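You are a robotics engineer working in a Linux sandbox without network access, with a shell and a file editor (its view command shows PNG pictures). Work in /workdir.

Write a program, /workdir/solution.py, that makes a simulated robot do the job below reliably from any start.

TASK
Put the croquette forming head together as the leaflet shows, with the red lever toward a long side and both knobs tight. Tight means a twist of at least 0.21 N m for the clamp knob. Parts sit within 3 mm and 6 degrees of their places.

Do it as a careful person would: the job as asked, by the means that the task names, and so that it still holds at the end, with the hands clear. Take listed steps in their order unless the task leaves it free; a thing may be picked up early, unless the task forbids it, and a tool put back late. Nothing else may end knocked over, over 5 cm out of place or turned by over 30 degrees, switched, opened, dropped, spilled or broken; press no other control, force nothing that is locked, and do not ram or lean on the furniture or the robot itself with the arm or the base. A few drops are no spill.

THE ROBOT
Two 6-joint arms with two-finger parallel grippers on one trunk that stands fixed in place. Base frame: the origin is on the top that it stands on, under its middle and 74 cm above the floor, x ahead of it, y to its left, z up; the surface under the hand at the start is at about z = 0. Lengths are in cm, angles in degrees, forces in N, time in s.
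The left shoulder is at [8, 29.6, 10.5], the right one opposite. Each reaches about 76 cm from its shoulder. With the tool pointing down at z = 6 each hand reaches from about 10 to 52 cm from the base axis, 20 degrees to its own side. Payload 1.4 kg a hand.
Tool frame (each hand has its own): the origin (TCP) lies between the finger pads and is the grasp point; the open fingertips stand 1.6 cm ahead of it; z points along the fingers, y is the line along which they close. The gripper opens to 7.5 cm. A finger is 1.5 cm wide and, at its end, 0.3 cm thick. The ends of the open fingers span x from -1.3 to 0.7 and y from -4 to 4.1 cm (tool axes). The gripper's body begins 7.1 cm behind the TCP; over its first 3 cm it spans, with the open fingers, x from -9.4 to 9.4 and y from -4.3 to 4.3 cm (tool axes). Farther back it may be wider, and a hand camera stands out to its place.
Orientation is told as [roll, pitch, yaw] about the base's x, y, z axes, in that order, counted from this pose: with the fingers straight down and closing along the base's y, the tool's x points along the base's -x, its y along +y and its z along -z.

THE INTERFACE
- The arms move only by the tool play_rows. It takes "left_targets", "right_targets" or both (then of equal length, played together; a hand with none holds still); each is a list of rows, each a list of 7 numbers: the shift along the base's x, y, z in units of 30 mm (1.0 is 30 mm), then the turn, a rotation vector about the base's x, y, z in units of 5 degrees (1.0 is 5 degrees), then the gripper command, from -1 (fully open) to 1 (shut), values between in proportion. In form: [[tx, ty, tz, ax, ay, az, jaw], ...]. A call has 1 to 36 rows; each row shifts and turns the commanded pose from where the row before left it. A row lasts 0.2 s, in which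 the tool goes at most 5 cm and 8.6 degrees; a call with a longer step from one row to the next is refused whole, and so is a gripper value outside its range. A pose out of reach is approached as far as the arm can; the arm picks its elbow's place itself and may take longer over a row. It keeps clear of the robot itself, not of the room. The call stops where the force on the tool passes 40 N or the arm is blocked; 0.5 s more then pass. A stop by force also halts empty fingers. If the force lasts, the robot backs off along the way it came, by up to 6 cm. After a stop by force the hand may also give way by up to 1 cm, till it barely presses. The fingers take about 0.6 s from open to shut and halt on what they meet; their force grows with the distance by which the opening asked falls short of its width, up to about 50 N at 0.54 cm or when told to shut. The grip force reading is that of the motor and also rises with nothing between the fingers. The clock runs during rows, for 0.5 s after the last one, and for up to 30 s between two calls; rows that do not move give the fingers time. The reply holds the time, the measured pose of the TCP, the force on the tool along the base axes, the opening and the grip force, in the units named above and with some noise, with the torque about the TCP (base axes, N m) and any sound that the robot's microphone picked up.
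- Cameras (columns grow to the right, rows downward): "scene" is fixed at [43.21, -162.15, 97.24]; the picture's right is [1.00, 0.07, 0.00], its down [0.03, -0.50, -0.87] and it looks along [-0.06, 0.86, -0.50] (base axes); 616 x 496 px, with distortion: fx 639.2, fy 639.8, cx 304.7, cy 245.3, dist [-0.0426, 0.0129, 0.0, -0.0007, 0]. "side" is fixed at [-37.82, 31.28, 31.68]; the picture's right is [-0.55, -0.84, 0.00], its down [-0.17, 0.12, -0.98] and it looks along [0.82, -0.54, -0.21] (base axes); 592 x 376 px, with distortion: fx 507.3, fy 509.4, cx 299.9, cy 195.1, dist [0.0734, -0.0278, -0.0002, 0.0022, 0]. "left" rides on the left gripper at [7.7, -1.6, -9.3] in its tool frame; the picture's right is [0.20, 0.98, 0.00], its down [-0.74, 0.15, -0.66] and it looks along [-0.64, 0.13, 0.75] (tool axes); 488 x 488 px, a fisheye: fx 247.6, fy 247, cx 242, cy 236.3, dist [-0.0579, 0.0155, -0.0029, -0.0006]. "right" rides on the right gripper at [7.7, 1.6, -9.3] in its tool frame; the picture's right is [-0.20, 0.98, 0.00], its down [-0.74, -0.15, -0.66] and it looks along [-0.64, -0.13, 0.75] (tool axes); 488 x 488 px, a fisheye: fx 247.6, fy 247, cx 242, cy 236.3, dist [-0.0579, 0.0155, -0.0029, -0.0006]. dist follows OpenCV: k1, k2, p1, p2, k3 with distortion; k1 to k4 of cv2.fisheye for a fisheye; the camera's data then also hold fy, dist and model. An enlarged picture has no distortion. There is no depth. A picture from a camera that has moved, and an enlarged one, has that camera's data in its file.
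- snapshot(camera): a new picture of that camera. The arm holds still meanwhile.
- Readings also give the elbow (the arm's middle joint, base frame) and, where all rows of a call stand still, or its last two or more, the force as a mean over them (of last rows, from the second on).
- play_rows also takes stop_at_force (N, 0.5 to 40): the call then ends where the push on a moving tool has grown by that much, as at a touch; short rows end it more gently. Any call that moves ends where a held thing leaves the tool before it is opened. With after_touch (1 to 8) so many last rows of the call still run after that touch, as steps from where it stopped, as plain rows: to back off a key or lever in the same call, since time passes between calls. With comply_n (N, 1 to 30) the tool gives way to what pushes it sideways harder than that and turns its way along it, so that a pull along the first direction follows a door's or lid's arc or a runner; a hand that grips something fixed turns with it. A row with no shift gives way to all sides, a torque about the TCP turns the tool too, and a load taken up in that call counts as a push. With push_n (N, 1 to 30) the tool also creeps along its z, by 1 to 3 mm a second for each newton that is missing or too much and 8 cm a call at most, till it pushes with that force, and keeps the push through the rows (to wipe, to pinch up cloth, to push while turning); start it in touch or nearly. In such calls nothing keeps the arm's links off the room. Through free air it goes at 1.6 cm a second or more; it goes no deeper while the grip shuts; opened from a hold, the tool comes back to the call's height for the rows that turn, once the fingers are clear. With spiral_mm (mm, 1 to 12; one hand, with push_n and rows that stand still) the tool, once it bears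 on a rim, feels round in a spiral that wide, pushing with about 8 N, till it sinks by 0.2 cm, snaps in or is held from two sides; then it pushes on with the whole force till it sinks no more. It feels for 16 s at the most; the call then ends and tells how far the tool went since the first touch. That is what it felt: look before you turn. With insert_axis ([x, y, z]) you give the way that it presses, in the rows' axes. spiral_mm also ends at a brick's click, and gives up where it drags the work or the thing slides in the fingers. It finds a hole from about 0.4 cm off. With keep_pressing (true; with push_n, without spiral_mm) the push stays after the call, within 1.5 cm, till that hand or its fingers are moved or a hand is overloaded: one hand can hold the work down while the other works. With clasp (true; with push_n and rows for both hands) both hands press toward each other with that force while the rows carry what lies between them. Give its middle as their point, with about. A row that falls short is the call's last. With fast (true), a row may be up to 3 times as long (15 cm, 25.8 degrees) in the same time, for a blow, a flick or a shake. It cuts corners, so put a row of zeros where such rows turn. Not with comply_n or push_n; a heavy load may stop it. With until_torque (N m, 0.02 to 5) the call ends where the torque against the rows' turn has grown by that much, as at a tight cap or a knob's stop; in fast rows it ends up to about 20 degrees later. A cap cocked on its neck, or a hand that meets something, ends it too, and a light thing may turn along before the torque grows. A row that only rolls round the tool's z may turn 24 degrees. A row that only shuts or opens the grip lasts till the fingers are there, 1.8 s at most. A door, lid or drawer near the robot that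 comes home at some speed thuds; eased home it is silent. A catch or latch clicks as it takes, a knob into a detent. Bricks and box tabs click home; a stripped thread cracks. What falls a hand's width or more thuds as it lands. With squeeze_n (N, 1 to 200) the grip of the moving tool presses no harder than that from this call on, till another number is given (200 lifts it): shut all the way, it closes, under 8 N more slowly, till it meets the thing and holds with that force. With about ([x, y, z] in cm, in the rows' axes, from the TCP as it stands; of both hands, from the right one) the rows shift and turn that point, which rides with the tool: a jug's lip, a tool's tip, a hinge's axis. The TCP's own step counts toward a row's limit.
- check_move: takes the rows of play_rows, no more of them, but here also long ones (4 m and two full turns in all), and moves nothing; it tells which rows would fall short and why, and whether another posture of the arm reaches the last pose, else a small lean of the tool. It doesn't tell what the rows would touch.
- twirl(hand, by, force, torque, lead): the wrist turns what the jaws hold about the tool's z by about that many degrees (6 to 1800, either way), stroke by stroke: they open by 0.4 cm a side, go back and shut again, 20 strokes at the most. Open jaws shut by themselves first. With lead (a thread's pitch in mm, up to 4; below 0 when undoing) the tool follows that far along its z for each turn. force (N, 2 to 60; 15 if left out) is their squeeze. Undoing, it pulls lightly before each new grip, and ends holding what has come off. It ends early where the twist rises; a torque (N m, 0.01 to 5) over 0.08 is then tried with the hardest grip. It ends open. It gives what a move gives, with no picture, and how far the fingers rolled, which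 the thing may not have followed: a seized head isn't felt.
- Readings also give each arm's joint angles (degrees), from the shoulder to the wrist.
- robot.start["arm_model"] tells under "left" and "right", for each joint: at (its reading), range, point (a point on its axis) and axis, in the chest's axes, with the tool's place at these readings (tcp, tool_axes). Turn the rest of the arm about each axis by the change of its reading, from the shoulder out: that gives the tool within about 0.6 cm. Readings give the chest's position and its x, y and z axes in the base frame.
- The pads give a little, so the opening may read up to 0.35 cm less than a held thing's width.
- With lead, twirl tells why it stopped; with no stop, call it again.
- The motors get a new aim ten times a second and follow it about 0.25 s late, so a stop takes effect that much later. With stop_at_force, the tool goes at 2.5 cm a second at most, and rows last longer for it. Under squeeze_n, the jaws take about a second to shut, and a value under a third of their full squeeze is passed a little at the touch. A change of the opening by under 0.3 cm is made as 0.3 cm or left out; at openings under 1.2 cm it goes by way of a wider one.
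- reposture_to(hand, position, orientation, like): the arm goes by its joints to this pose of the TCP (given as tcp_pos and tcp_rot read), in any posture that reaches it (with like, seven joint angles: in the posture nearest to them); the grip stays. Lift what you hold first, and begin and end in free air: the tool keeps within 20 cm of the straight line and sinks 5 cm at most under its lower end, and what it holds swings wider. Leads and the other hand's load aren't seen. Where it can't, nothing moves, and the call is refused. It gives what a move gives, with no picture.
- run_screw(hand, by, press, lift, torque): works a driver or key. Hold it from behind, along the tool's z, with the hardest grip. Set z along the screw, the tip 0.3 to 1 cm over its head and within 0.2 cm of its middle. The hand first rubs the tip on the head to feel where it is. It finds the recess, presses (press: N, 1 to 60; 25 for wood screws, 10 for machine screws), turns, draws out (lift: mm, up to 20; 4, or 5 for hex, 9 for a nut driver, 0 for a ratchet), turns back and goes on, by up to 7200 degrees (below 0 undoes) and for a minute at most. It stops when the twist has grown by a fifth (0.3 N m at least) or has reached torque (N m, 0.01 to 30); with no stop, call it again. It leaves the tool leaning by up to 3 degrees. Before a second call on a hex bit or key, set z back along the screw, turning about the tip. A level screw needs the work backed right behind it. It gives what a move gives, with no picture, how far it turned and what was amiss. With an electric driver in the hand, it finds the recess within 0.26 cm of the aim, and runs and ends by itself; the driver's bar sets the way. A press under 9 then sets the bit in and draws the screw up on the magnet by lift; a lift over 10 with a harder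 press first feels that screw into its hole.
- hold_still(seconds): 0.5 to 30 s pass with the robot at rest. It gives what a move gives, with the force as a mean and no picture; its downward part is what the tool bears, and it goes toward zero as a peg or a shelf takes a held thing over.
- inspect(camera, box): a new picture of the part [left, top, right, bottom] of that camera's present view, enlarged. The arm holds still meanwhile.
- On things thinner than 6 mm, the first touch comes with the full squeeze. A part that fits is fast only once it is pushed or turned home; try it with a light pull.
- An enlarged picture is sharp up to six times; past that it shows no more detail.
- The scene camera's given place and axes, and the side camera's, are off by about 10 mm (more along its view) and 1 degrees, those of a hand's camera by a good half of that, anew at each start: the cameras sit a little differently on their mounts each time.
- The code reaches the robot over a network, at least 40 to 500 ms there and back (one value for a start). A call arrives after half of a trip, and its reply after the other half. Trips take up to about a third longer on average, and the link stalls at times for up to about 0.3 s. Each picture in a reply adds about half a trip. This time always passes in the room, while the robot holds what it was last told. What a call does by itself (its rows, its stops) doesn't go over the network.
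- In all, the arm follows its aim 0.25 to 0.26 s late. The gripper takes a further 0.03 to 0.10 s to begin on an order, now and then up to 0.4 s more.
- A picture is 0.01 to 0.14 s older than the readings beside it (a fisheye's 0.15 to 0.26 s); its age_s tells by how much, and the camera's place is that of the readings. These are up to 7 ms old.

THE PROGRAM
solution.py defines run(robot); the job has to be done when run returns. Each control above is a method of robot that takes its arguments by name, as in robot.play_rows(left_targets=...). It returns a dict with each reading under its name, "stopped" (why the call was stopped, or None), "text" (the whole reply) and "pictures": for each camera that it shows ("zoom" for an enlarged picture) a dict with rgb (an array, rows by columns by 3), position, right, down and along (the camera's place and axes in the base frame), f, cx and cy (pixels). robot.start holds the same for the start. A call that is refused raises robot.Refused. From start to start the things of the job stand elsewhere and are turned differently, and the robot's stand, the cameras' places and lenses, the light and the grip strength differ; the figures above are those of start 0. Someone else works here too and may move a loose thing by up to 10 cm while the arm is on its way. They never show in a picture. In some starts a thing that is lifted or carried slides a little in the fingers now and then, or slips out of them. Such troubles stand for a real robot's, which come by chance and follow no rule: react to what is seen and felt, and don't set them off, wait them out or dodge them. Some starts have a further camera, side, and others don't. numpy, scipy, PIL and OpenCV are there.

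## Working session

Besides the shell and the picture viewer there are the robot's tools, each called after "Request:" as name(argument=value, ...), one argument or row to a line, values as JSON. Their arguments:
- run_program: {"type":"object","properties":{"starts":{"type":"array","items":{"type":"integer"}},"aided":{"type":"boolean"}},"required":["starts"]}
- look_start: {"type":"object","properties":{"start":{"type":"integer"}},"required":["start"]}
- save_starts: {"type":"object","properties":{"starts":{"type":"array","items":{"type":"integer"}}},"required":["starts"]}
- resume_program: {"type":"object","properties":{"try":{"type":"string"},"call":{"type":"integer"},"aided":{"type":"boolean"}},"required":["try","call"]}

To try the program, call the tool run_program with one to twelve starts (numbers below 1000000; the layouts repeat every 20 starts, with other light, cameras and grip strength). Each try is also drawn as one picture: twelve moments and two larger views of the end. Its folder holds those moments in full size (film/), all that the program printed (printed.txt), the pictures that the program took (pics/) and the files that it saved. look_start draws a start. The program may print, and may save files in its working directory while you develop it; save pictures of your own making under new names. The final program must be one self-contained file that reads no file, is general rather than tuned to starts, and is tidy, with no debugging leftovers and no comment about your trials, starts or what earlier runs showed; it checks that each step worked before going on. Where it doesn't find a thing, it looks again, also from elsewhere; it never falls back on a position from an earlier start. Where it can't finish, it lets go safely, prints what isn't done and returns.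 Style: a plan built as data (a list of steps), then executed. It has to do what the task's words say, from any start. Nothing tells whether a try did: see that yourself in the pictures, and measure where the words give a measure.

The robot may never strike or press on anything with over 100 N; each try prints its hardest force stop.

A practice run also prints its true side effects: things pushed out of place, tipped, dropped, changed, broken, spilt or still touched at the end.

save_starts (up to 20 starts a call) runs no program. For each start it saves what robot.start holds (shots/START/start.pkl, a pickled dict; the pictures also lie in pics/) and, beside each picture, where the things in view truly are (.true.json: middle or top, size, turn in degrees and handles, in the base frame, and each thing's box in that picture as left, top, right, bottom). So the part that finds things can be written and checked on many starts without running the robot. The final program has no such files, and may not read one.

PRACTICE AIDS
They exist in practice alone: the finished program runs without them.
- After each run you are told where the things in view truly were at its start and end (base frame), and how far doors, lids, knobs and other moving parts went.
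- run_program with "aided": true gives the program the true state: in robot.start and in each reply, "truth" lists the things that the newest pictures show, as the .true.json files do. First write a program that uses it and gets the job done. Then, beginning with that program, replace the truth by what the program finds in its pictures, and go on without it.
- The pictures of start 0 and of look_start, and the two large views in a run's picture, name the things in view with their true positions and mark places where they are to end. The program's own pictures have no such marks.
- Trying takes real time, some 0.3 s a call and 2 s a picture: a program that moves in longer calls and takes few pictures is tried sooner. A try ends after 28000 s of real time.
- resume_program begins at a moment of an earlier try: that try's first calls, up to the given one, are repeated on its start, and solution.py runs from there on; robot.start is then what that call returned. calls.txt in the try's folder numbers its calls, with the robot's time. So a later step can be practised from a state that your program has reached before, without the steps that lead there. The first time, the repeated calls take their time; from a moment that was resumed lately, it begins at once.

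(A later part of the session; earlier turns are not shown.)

```bash
cd /workdir && ls && wc -l src/*.py && cat src/arm.py
```

```text
__pycache__
build.sh
pics
runs
shots
solution.py
src
start0
tools
  241 src/arm.py
  111 src/bench.py
   73 src/debug.py
   23 src/exp1.py
   18 src/exp2.py
   13 src/exp3.py
   33 src/exp4.py
   15 src/exp5.py
    9 src/exp6.py
   23 src/exp7.py
   36 src/exp8.py
   30 src/exp_common.py
  114 src/find.py
   68 src/grasp.py
  324 src/job.py
  151 src/kin.py
  125 src/kin_old.py
   10 src/log.py
   18 src/main_dev.py
   23 src/plan.py
  176 src/see.py
  272 src/shapes.py
 1906 total


# ---------------------------------------------------------------- the arm

class Trouble(Exception):
    """A step did not go as it should."""


class Relief:
    """The height of whatever stands on the table, cell by cell."""

    CELL, CORNER, SIZE = 0.25, np.array([-30.0, -90.0]), (580, 520)

    def __init__(self, bodies, floor=0.0):
        self.heights, self.grown = np.full(self.SIZE, floor, np.float32), {}
        tiers = [apply(T, np.c_[outline, np.full(len(outline), z)])
                 for shape, T in bodies for slab in shape.slabs for z, outline in slab.tiers()]
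        for tier in sorted(tiers, key=lambda t: t[:, 2].max()):
            cells = np.round((tier[:, :2] - self.CORNER) / self.CELL * 16).astype(np.int32)
            cv2.fillPoly(self.heights, [cells], max(float(tier[:, 2].max()), floor), shift=4)

    def under(self, P, margin):
        """The greatest height within the margin around each point."""
        if margin not in self.grown:
            size = 2 * round(margin / self.CELL) + 1
            self.grown[margin] = cv2.dilate(self.heights, cv2.getStructuringElement(cv2.MORPH_ELLIPSE, (size, size)))
        ij = np.clip(((P[:, :2] - self.CORNER) / self.CELL + 0.5).astype(int), 0, np.array(self.SIZE[::-1]) - 1)
        return self.grown[margin][ij[:, 1], ij[:, 0]]

    def clearance(self, P, margin):
        return float((P[:, 2] - self.under(P, margin)).min())


def read_pose(reply, side):
    turned = Rotation.from_euler("xyz", reply[side + "_tcp_rot"], degrees=True).as_matrix()
    return pose(turned @ DOWN_AXES, reply[side + "_tcp_pos"])


def rows_along(poses, jaw):
    return [[*map(float, np.r_[(B[:3, 3] - A[:3, 3]) / 3, np.degrees(turn_of(B[:3, :3] @ A[:3, :3].T)) / 5, jaw])]
            for A, B in zip(poses[:-1], poses[1:])]


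def between(A, B, t):
    return pose(turn(t * turn_of(B[:3, :3] @ A[:3, :3].T)) @ A[:3, :3], A[:3, 3] + t * (B[:3, 3] - A[:3, 3]))


def paced(poses, speed):
    """The path through the poses as one pose per row, eased at both ends; speed is in cm per row."""
    steps = [max(np.linalg.norm(B[:3, 3] - A[:3, 3]) / speed, np.linalg.norm(gap(A, B)[3:]) / np.radians(7.0))
             for A, B in zip(poses[:-1], poses[1:])]
    ends = np.r_[0, np.cumsum(steps)]
    if ends[-1] < 1e-6:
        return poses[-1:]
    n = int(np.ceil(ends[-1] + 1.2))
    shares = np.minimum(1.0, 0.4 * np.minimum(np.arange(n) + 1, n - np.arange(n)))
    places = np.interp(np.cumsum(shares) / shares.sum() * ends[-1], ends, np.arange(len(ends)))
    legs = np.minimum(places.astype(int), len(poses) - 2)
    return [between(poses[i], poses[i + 1], at - i) for i, at in zip(legs, places)]


class Arm:
    """The right arm with its camera. Poses are true ones: the readings, corrected by the joints' offsets."""

    SHAKE = np.radians([1.0, 1.0, -1.0, 1.0, 1.0, 1.0])

    def __init__(self, robot):
        self.robot, self.reply = robot, robot.start
        self.chain = Chain(robot.start, "right")
        self.aim = self.read()
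        self.lens = View(robot.start["pictures"]["right"])
        self.given_mount = inv(self.aim) @ self.lens.read
        self.mount, self.offsets = self.given_mount, np.zeros(6)
        self.asked = FULL_OPENING

    def read(self):
        return read_pose(self.reply, "right")

    def true(self, read):
        return self.chain.forward(self.chain.inverse(read) + self.offsets)

    def tool(self):
        return self.true(self.read())

    def goal(self):
        return self.true(self.aim)

    def opening(self):
        return self.reply["right_grip_width"]

    def joints(self, T):
        q = self.chain.inverse(T)
        return None if q is None else q - self.offsets

    def margin(self, T):
        q = self.joints(T)
        return -90.0 if q is None else self.chain.margin(q)

    def polar(self, p):
        """Azimuth and distance of a point from the arm's base."""
        x, y = p[:2] - self.chain.base[:2]
        return np.degrees(np.arctan2(y, x)), np.hypot(x, y)

    def station(self, azimuth, radius, z, lean=0.0, spin=0.0):
        T = tool_pose(self.chain.base + np.r_[polar(radius, azimuth), z], azimuth, lean)
        return T @ pose(about_z(-spin))

    def within_reach(self, T):
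        """T, leaned outward as far as it takes to reach it."""
        across = about_z(self.polar(T[:3, 3])[0])[:, 1]
        for lean in range(0, 40):
            leaned = pose(turn(-np.radians(lean) * across) @ T[:3, :3], T[:3, 3])
            if self.margin(leaned) > 1.5:
                return leaned
        raise Trouble("a pose is out of reach")

    def play_joints(self, path, **options):
        if any(q is None for q in path):
            raise Trouble("a pose is out of reach")
        poses = [self.aim] + [self.chain.forward(q) for q in path]
        rows = rows_along(poses, np.clip(1 - 2 * self.asked / FULL_OPENING, -1, 1))
        for i in range(0, len(rows), 36):
            try:
                self.reply = self.robot.play_rows(right_targets=rows[i:i + 36], **options)
            except self.robot.Refused as refusal:
                raise Trouble(f"a move was refused ({refusal})") from None
            self.aim = poses[min(i + 36, len(rows))]
            if self.reply["stopped"]:
                self.aim = self.read()
                raise Trouble(f"the arm stopped ({self.reply['stopped']})")

    def play(self, poses, **options):
        self.play_joints([self.joints(T) for T in poses], **options)

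    def move(self, T, speed=1.0):
        self.play(paced([self.goal(), T], speed))

    def grip(self, opening, **options):
        self.asked = opening
        self.play([self.goal()], **options)

    def settle(self, T, drop=0.0):
        """Come to rest at T, from drop above it; a fading shake takes the friction out of the joints."""
        above = raised(T, drop)
        path = [self.joints(P) for P in paced([self.goal(), above], 1.0)]
        if path[-1] is not None:
            path += [path[-1] + self.SHAKE * size * (-1) ** k for k, size in enumerate(np.linspace(0.9, 0, 10))]
        path += [self.joints(P) for P in paced([above, T, T], 0.3) + [T]]
        self.play_joints(path)
        self.aim = between(self.aim, self.read(), 0.6)

    def route(self, stops, relief, points):
        """Poses along the joints' way through the stops, each high enough to clear everything."""
        poses = []
        for a, b in zip(stops[:-1], stops[1:]):
            n = 2 + int(np.degrees(np.abs((b - a) * [2, 1, 1, 1, 1, 0.7]).max()) / 3)
            poses += [self.chain.forward(q + self.offsets) for q in np.linspace(a, b, n)]
        lifts = np.zeros(len(poses))
        for _ in range(3):
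            lack = np.array([1.3 - relief.clearance(apply(T, points), 1.25) for T in poses]).clip(0)
            apart = np.abs(np.arange(len(lack)) - np.arange(len(lack))[:, None])
            lack = (lack - 0.4 * (apart - 1).clip(0)).max(1)
            lifts += lack
            if lifts.max() > 12:
                return None
            if lack.max() < 0.1:
                break
            try:
                poses = [self.within_reach(raised(T, lift)) for T, lift in zip(poses, lack)]
            except Trouble:
                return None
        return poses

    def travel(self, T, relief, load=np.zeros((0, 3)), speed=3.0):
        """Go up, across and down to T; load holds points on what is carried (tool frame)."""
        points = np.vstack([hand_points(round(max(self.asked, self.opening()), 1)), load])
        a, b = self.joints(self.goal()), self.joints(T)
        if b is None:
            raise Trouble("a pose is out of reach")
        hub = self.joints(self.station(20, 28, 12))[:5]
        for stops in ([a, b], [a, np.r_[hub, a[5]], np.r_[hub, b[5]], b]):
            way = self.route(stops, relief, points)
            if way:
                self.play(paced([self.goal(), way[0]], 1.5) + paced(way, speed) + paced([way[-1], T], 1.5) + [T])
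                return
        raise Trouble("no clear way")

    def look(self, box=None):
        """A picture from the hand's camera: the whole, or the part box enlarged."""
        if box is None:
            view = View(self.robot.snapshot(camera="right")["pictures"]["right"])
        else:
            view = View(self.robot.inspect(camera="right", box=[int(v) for v in box])["pictures"]["zoom"])
        view.joints, view.opening = self.chain.inverse(self.read()), self.opening()
        return self.place_camera(view)

    def look_at(self, points, least=120):
        """An enlarged picture of the points (base frame), as far as they lie well within the lens's circle."""
        uv = self.lens.project(apply(inv(self.tool() @ self.mount), points))
        centre = np.array([self.lens.cx, self.lens.cy])
        inner = np.linalg.norm(uv - centre, axis=1) < 175
        uv = uv[inner] if inner.any() else centre[None]
        middle, half = (uv.min(0) + uv.max(0)) / 2, max(np.ptp(uv, axis=0).max() + 36, least) / 2
        while np.hypot(*(np.abs(middle - centre) + half)) > 215:
            middle, half = middle + 0.02 * (centre - middle), 0.98 * half
        return self.look(np.r_[middle - half, middle + half])

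    def place_camera(self, view):
        view.tool = self.chain.forward(view.joints + self.offsets)
        view.T = view.tool @ self.mount
        view.hidden = [(gripper_shape(view.opening), inv(self.mount))]
        return view

    def calibrate(self, sightings, fingers, plate):
        """Fit the joints' offsets and the camera's mount to sightings of the plate and of the fingers."""
        def weights(fit, floor):
            return np.linalg.cholesky(np.linalg.inv(np.linalg.inv(fit.info + 1e-3 * np.eye(6)) + np.diag(np.square(floor)))).T

        plate_weights = [weights(fit, [0.12, 0.12, 0.12, 0.004, 0.004, 0.004]) for _, fit in sightings]
        finger_weights = [weights(fit, [0.01, 0.01, 0.01, 0.002, 0.002, 0.002]) for fit in fingers]

        def misses(x):
            mount, placed = nudge(self.given_mount, x[6:12]), plate @ flat(*x[12:])
            parts = [x[:6] / np.radians([1, 3, 3, 3, 3, 3]), x[6:9] / 0.5, x[9:12] / 0.01]
            parts += [W @ gap(fit.X, inv(mount)) for fit, W in zip(fingers, finger_weights)]
            parts += [W @ gap(fit.X, inv(self.chain.forward(q + x[:6]) @ mount) @ placed)
                      for (q, fit), W in zip(sightings, plate_weights)]
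            return np.concatenate(parts)

        x = least_squares(misses, np.zeros(15), loss="soft_l1", f_scale=2.0, x_scale="jac").x
        self.offsets, self.mount = x[:6], nudge(self.given_mount, x[6:12])
        return plate @ flat(*x[12:])


def park_left_arm(robot):
    """Swing the left arm out to its own side, where it is in nobody's way."""
    chain = Chain(robot.start, "left")
    start = read_pose(robot.start, "left")
    x, y, _ = start[:3, 3] - chain.base
    way = [start] + [tool_pose(chain.base + np.r_[polar(17, a), 14], a) for a in np.linspace(np.degrees(np.arctan2(y, x)), 90, 12)]
    robot.play_rows(left_targets=rows_along([start] + paced(way, 2.5), -1.0))
```

```bash
cd /workdir && cat src/job.py src/plan.py
```

```text
# ---------------------------------------------------------------- doing the job

FINGER_LOOKS = [(6.0, (15, 24, 13, -20)), (4.0, (-20, 24, 13, -15))]
NEAR_LOOKS = [(-20, 24, 13, -15), (15, 24, 13, -15), (48, 24, 13, -15), (74, 24, 13, -15),
              (68, 36, 12, 0), (42, 36, 12, 0), (15, 36, 12, 0), (-15, 36, 12, 0)]
FAR_LOOKS = [(-28, 45, 12, 10), (-8, 51, 12, 20), (8, 54, 13, 25), (22, 50, 13, 20), (50, 46, 12, 10)]
PLATE_LOOKS = [(0, 0, 0), (30, 0, 0), (10, 20, -90), (10, 20, -50), (10, -20, 90), (10, -20, 50), (-15, 0, 0), (15, 0, 20)]
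IN_HAND = np.array([0.15, 0.05, 0.15, 0.012, 0.025, 0.04])
HOVER = 0.4
PROBES = [(0, 0, 0)] * 2 + [(*polar(r, a), 0) for r, turns in ((0.08, (0, 180, 90, 270)), (0.15, (45, 225, 135, 315))) for a in turns]


def seek(view, bodies, T, spread, others, span=1.0, swing=0.06):
    """Fit bodies that are expected within span of the pose T (base frame)."""
    eye = inv(view.T)
    others = [(shape, eye @ B) for shape, B in others]
    grid = lattice((span, span / 10), (span, span / 10), None, None, None, (swing, 0.02) if swing else None)
    start, _ = best_shift(view, bodies, eye @ T, grid, others, blur=4)
    fit = fit_edges(view, bodies, start, spread, others, reach=10, prior=eye @ T)
    return fit._replace(X=view.T @ fit.X)


class Lost(Trouble):
    """A part is not where the map has it."""

    def __init__(self, part):
        super().__init__(f"the {part.kind} is not where it was")
        self.part = part


class Job:
    def __init__(self, robot):
        self.robot, self.arm = robot, Arm(robot)
        self.bench = Bench(self.arm.chain.base)
        self.held, self.hold = None, None

    # -- getting to know the table

    def go(self, T, *without):
        load = np.zeros((0, 3))
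        if self.held:
            load, without = apply(self.hold, self.held.shape.points[::3]), (self.held,)
        floor = TALLEST_PART if self.bench.parts else 7.0
        self.arm.travel(T, self.bench.relief(*without, floor=floor), load)

    def look_from(self, station, box=None):
        self.go(self.arm.within_reach(self.arm.station(*station)))
        return self.arm.look(box)

    def sight_fingers(self):
        fits = []
        for opening, station in FINGER_LOOKS:
            self.arm.asked = opening
            view = self.look_from(station, (124, 170, 364, 410))
            view.hidden, bodies, given = [], [(finger_outline(view.opening), np.eye(4))], inv(self.arm.given_mount)
            start, _ = best_shift(view, bodies, given, lattice((1.2, 0.15), (1.2, 0.15), (1.2, 0.3), None, None, None), blur=4)
            fits.append(fit_edges(view, bodies, start, [0.6, 0.6, 0.6, 0.01, 0.01, 0.01], reach=14, prior=given))
        return [fit for fit in fits if fit.share > 0.55]

    def spot_plate(self, views):
        fits = [fit_part(view, "plate", fit_part(view, "plate", T, UNCALIBRATED, reach=14).X, UNCALIBRATED)
                for view in views for _, T in Overhead(view).matches("plate", 2, slack=0.8)]
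        best = max(fits, key=lambda fit: fit.share * min(1.0, fit.count / 500), default=None)
        if best is None or best.share < 0.42:
            raise Trouble("the base plate was not found")
        return laid_flat("plate", best.X)

    def calibrate(self, views, fingers, plate):
        arm, bodies = self.arm, [(SHAPES["plate"], np.eye(4))]
        azimuth, _ = arm.polar(plate[:3, 3])
        for lean, side, spin in PLATE_LOOKS:
            aimed = pose(about_z(azimuth) @ turn([np.radians(side), 0, 0]), plate[:3, 3]) @ tool_pose((0, 0, 2), 0, lean)
            T = arm.within_reach(aimed @ pose(about_z(-spin), (0, 0, -10.5)))
            self.go(T)
            views = views + [arm.look_at(apply(plate, SHAPES["plate"].points))]
        for span in (2.4, 0.6):
            sightings = []
            for view in views:
                X = inv(arm.place_camera(view).T) @ plate
                X, _ = best_shift(view, bodies, X, lattice((span, 0.3), (span, 0.3), None, None, None, (span / 25, 0.03)), blur=4)
                fit = fit_edges(view, bodies, fit_edges(view, bodies, X, UNCALIBRATED, reach=16).X, UNCALIBRATED, reach=6)
                if fit.share > 0.48 and fit.count >= 500:
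                    sightings.append((view.joints, fit))
            if len(sightings) < 4:
                raise Trouble("the base plate could not be measured")
            plate = arm.calibrate(sightings, fingers, plate)
        return plate

    def survey(self):
        arm, bench = self.arm, self.bench
        park_left_arm(self.robot)
        fingers = self.sight_fingers()
        arm.grip(0.6)
        views = [self.look_from(station) for station in NEAR_LOOKS]
        plate = self.calibrate(views, fingers, self.spot_plate(views))
        views = [arm.place_camera(view) for view in views]
        bench.add("plate", plate)
        bench.fixtures.append((SHAPES["leaflet"], find_leaflet(views, arm.chain.base)[0]))
        views += [self.look_from(station) for station in FAR_LOOKS]
        bench.detect(views)

    def look_around(self, point):
        """Stations from which to see the table around a point, the nearest first."""
        azimuth, radius = self.arm.polar(point)
        radius = np.clip(radius, 20, 52)
        lean = np.interp(radius, (20, 36, 52), (-15, 0, 25))
        near = [(azimuth + np.degrees(side / radius), min(radius + out, 54), 11, lean) for side, out in ((0, 4), (9, -3), (-9, -3))]
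        return [near, NEAR_LOOKS[:4], NEAR_LOOKS[4:], FAR_LOOKS]

    def search(self, point):
        """Find the parts that are missing from the map, beginning around the point."""
        self.arm.asked = 0.6
        for stations in self.look_around(point):
            self.bench.detect([self.look_from(station) for station in stations])
            if not self.bench.missing():
                return

    # -- picking up

    def sight_loose(self, part):
        """Look at a loose part from close by and note where it lies."""
        view = self.arm.look_at(part.points())
        bodies, middle = about_middle(part.kind, part.T)
        fit = seek(view, bodies, middle, CALIBRATED, self.bench.bodies(part), swing=0.06 * (part.kind in PERIODS))
        if fit.share < 0.45:
            raise Lost(part)
        part.T = fit.X @ bodies[0][1]

    def sight_held(self, view):
        """Note how the part sits in the hand."""
        others = [(shape, inv(view.T) @ B) for shape, B in self.bench.bodies(self.held)]
        fit = fit_edges(view, [(self.held.shape, self.hold)], inv(self.arm.mount), self.doubt, others, reach=12)
        if fit.share < 0.4:
            raise Trouble(f"the {self.held.kind} is not in the hand")
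        self.hold = self.arm.mount @ fit.X @ self.hold
        self.doubt = np.linalg.inv(np.linalg.inv(self.doubt) + fit.info) + np.diag((IN_HAND / 4) ** 2)
        self.held.T = view.tool @ self.hold

    def lower(self, T):
        """Go down to T, and make up for what the joints' friction leaves undone."""
        arm = self.arm
        arm.play(paced([arm.goal(), T], 0.6) + [T])
        short = arm.tool()[2, 3] - T[2, 3]
        if short > 0.08:
            arm.play([raised(T, -min(short, 0.4))] * 2)

    def pick(self, grasp):
        arm, part = self.arm, grasp.part
        grip, rise = GRIPS[part.kind], GRIPS[part.kind].rise
        arm.asked = min(FULL_OPENING, grip.width + PICK_GAP)
        self.go(raised(part.T @ grasp.hand, rise) @ pose(p=(0, 0, -2.5)))
        self.sight_loose(part)
        for _ in range(4):
            arm.settle(raised(part.T @ grasp.hand, rise), 0.6)
            self.sight_loose(part)
            if np.linalg.norm(gap(raised(part.T @ grasp.hand, rise), arm.tool())[:3] * [1, 0.6, 0.4]) < 0.18:
                break
        self.lower(part.T @ grasp.hand)
        arm.grip(0.0)
        if not grip.width - 0.5 < arm.opening() < grip.width + 0.3:
            raise Trouble(f"the fingers missed the {part.kind}")
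        hold = inv(arm.tool()) @ part.T
        hold[1, 3] -= apply(hold @ grasp.hand, GRIP_POINT)[1]
        self.held, self.hold, self.doubt = part, hold, np.diag(IN_HAND ** 2)
        above = raised(arm.goal(), rise)
        arm.play(paced([arm.goal(), above, above @ pose(p=(0, 0, -2.5))], 0.8))
        self.sight_held(arm.look_at(apply(arm.tool() @ hold, part.shape.points), least=100))

    # -- putting down

    def let_go(self):
        arm, kind = self.arm, self.held.kind
        arm.grip(GRIPS[kind].width + RELEASE_GAP)
        self.held = None
        arm.play(paced([arm.goal(), raised(arm.goal(), GRIPS[kind].rise + 0.5)], 0.8))

    def set_down(self, target):
        arm, part = self.arm, self.held
        T = target @ inv(self.hold)
        self.go(raised(T, 2.0) @ pose(p=(0, 0, -2.5)))
        arm.settle(raised(T, 0.8), 0.6)
        self.lower(raised(T, -0.15))
        part.T = target
        self.let_go()

    def look_at_seat(self, part):
        plate = self.bench.plate.points()
        near = np.linalg.norm(plate[:, :2] - part.middle()[:2], axis=1) < 8.5
        return self.arm.look_at(np.vstack([part.points(), plate[near]]))

    def sight_assembly(self, view, onto):
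        """The plate's frame as the picture shows it, going by the parts that guide the next one."""
        bench = self.bench
        fit = seek(view, [(bench.plate.shape, np.eye(4))], bench.plate.T, CALIBRATED, bench.bodies(bench.plate))
        if fit.share < 0.4:
            raise Trouble("the base plate is not where it was")
        bench.put_plate(fit.X)
        if onto == "plate":
            return fit.X
        guides, eye = [p for p in bench.of(onto) if p.seat is not None], inv(view.T)
        others = [(p.shape, eye @ (p.T if p.seat is None else fit.X @ p.seat)) for p in bench.parts if p not in guides]
        spread = [0.1, 0.1, 0.02, 0.001, 0.001, 0.01]
        return view.T @ fit_edges(view, [(p.shape, p.seat) for p in guides], eye @ fit.X, spread, others, reach=8).X

    def line_up(self, step, seat):
        """Bring the held part to rest just over the seat; gives the seat's pose as last seen."""
        arm, part, lift = self.arm, self.held, pose(p=(step.depth + HOVER) * UP)
        target = self.bench.plate.T @ seat
        for look in range(7):
            if look:
                arm.settle(target @ lift @ inv(self.hold), 0.6)
            part.T = arm.tool() @ self.hold
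            view = self.look_at_seat(part)
            self.sight_held(view)
            target = self.sight_assembly(view, step.onto) @ seat
            miss = gap(target @ lift, part.T)
            if part.kind not in PERIODS:
                target, miss[5] = target @ flat(0, 0, np.degrees(miss[5])), 0
            if look and step_miss(part.kind, miss) < 0.07 + 0.01 * look and abs(miss[2]) < 0.3:
                break
        return target

    def sink(self, target, level):
        """Move the held part straight down to that level above the target; gives the level that it reached."""
        arm = self.arm
        T = arm.goal()
        T[:3, 3] += (level - gap(target, arm.tool() @ self.hold)[2]) * target[:3, 2]
        arm.play(paced([arm.goal(), T], 0.4) + [T])
        return gap(target, arm.tool() @ self.hold)[2]

    def enter(self, step, seat):
        """Get the held part started on its guides, trying a little to each side if it lands on them."""
        arm = self.arm
        self.go(raised(self.bench.plate.T @ seat, step.depth + HOVER + 1.0) @ inv(self.hold))
        for aside in PROBES:
            target = self.line_up(step, seat @ pose(p=np.add(step.bias, aside)))
            above = arm.goal()
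            level = step.depth - (0.95 if step.kind == "jaw" else 0.7)
            if step.kind == "knob" or self.sink(target, level) < level + 0.35:
                return target
            arm.move(raised(above, 0.8))
        raise Trouble(f"the {step.kind} does not go on")

    def insert(self, step, target):
        if self.sink(target, -0.25) > 0.35:
            raise Trouble(f"the {step.kind} did not go down")

    def check_seat(self, step, part, seat):
        bench = self.bench
        view = self.look_at_seat(part)
        target = self.sight_assembly(view, "plate") @ seat
        bodies, middle = about_middle(part.kind, target)
        fit = seek(view, bodies, middle, [0.2, 0.2, 0.3, 0.04, 0.04, 0.05], bench.bodies(part), span=0.3, swing=0.06 * (part.kind in PERIODS))
        miss = gap(middle, fit.X)
        if fit.share < 0.4 or np.linalg.norm(miss[:3]) > 0.28 or np.linalg.norm(miss[3:]) > np.radians(5):
            raise Trouble(f"the {part.kind} does not sit in its place")

    def free_spots(self, part):
        """Poses on empty table, amid the places where parts have lain and within easy reach."""
        relief = self.bench.relief(part)
        known = cv2.convexHull(np.vstack(self.bench.used).astype(np.float32))
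        spots = []
        for radius in (28, 34, 40):
            for azimuth in range(-20, 80, 8):
                x, y = self.arm.chain.base[:2] + polar(radius, azimuth)
                for yaw in range(0, PERIODS.get(part.kind, 45), 45):
                    T = flat(x, y, yaw) @ pose(p=-middle_of(part.kind))
                    if cv2.pointPolygonTest(known, (x, y), True) > 3 and relief.under(apply(T, part.shape.points[::6]), 2.5).max() < 0.05:
                        spots.append(T)
        return spots

    def fetch(self, step):
        """Take up a part for the step, by way of a nearer spot if need be; gives its seat."""
        arm, bench = self.arm, self.bench
        for _ in range(5):
            targets = [bench.plate.T @ seat for seat in step.seats]
            grasp = best_grasp(arm, bench, bench.loose(step.kind), targets, step.depth + 1.2, STEEPEST_FITTING)
            try:
                if grasp:
                    self.pick(grasp)
                    return inv(bench.plate.T) @ grasp.target
                part = min(bench.loose(step.kind), key=lambda p: arm.polar(p.middle())[1])
                grasp = best_grasp(arm, bench, [part], self.free_spots(part), 2.0)
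                if not grasp:
                    break
                self.pick(grasp)
                self.set_down(grasp.target)
            except Lost as lost:
                bench.parts.remove(lost.part)
                self.search(lost.part.middle())
        raise Trouble(f"the hand cannot get at the {step.kind}")

    def fit(self, step):
        seat = self.fetch(step)
        part = self.held
        if step.kind == "knob":
            seat = self.wind_back(step, seat)
        target = self.enter(step, seat)
        if step.kind == "knob":
            self.screw(step, target)
        else:
            self.insert(step, target)
        self.let_go()
        part.T = self.bench.plate.T @ seat
        self.check_seat(step, part, seat)
        part.seat = seat


MATING = {"jaw": [PIN, (*JAW_TIP, 0)], "ring": [(3.1, 0, 0), (-3.1, 0, 0)], "bridge": [(STUD_X, 0, 0), (-STUD_X, 0, 0)]}
SLACK = {"jaw": 1.0, "ring": 1.6, "bridge": 1.0, "sleeve": 1.2, "knob": 0.8, "nozzle": 0.7, "tube": 1.0}


def step_miss(kind, miss):
    points = np.array(MATING.get(kind, [(0, 0, 0)]), float)
    return np.hypot(*(miss[:3] + np.cross(miss[3:], points))[:, :2].T).max() / SLACK[kind]


def run(robot):
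    job = Job(robot)
    job.survey()
    for step in PLAN:
        job.fit(step)


# ---------------------------------------------------------------- the plan

# seats: where the part may end (plate frame); onto: the parts that guide it; depth: how far it goes down on them;
# bias: how far to one side it starts, to keep off its neighbours.
Step = namedtuple("Step", "name kind seats onto depth bias", defaults=[(0, 0, 0)])
JAW_BIASES = [(0, 0, 0)] + [(0.03, 0.06, 0)] * 4 + [(0.07, 0.015, 0)]
JAW_LEVEL = PLATE_TOP + JAW_TOP
BRIDGE_LEVEL = PLATE_TOP + SLEEVE_TOP
KNOB_LEVEL = BRIDGE_LEVEL + BRIDGE_TOP
NOZZLE_LEVEL = KNOB_LEVEL - SPIGOT
STUDS = (("first", -STUD_X), ("second", STUD_X))
PLAN = [
    *(Step(f"jaw {k + 1} on its pin", "jaw", [flat(0, 0, 60 * k, PLATE_TOP)], "plate", JAW_TOP, bias)
      for k, bias in enumerate(JAW_BIASES)),
    Step("drive ring over the pegs", "ring", [flat(0, 0, yaw, JAW_LEVEL) for yaw in (0, 180)], "jaw", 1.6),
    *(Step(f"{which} sleeve on its stud", "sleeve", [flat(x, 0, 0, PLATE_TOP)], "plate", STUD_TOP - PLATE_TOP) for which, x in STUDS),
    Step("bridge on the studs", "bridge", [flat(0, 0, 0, BRIDGE_LEVEL)], "plate", STUD_TOP - BRIDGE_LEVEL),
    *(Step(f"{which} knob screwed tight", "knob", [flat(x, 0, 0, KNOB_LEVEL)], "plate", STUD_TOP - KNOB_LEVEL) for which, x in STUDS),
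    Step("nozzle in the bridge", "nozzle", [flat(0, 0, 0, NOZZLE_LEVEL)], "bridge", SPIGOT),
    Step("filling tube in the nozzle", "tube", [flat(0, 0, 0, NOZZLE_LEVEL + NOZZLE_TOP - SHANK)], "nozzle", SHANK),
]
```

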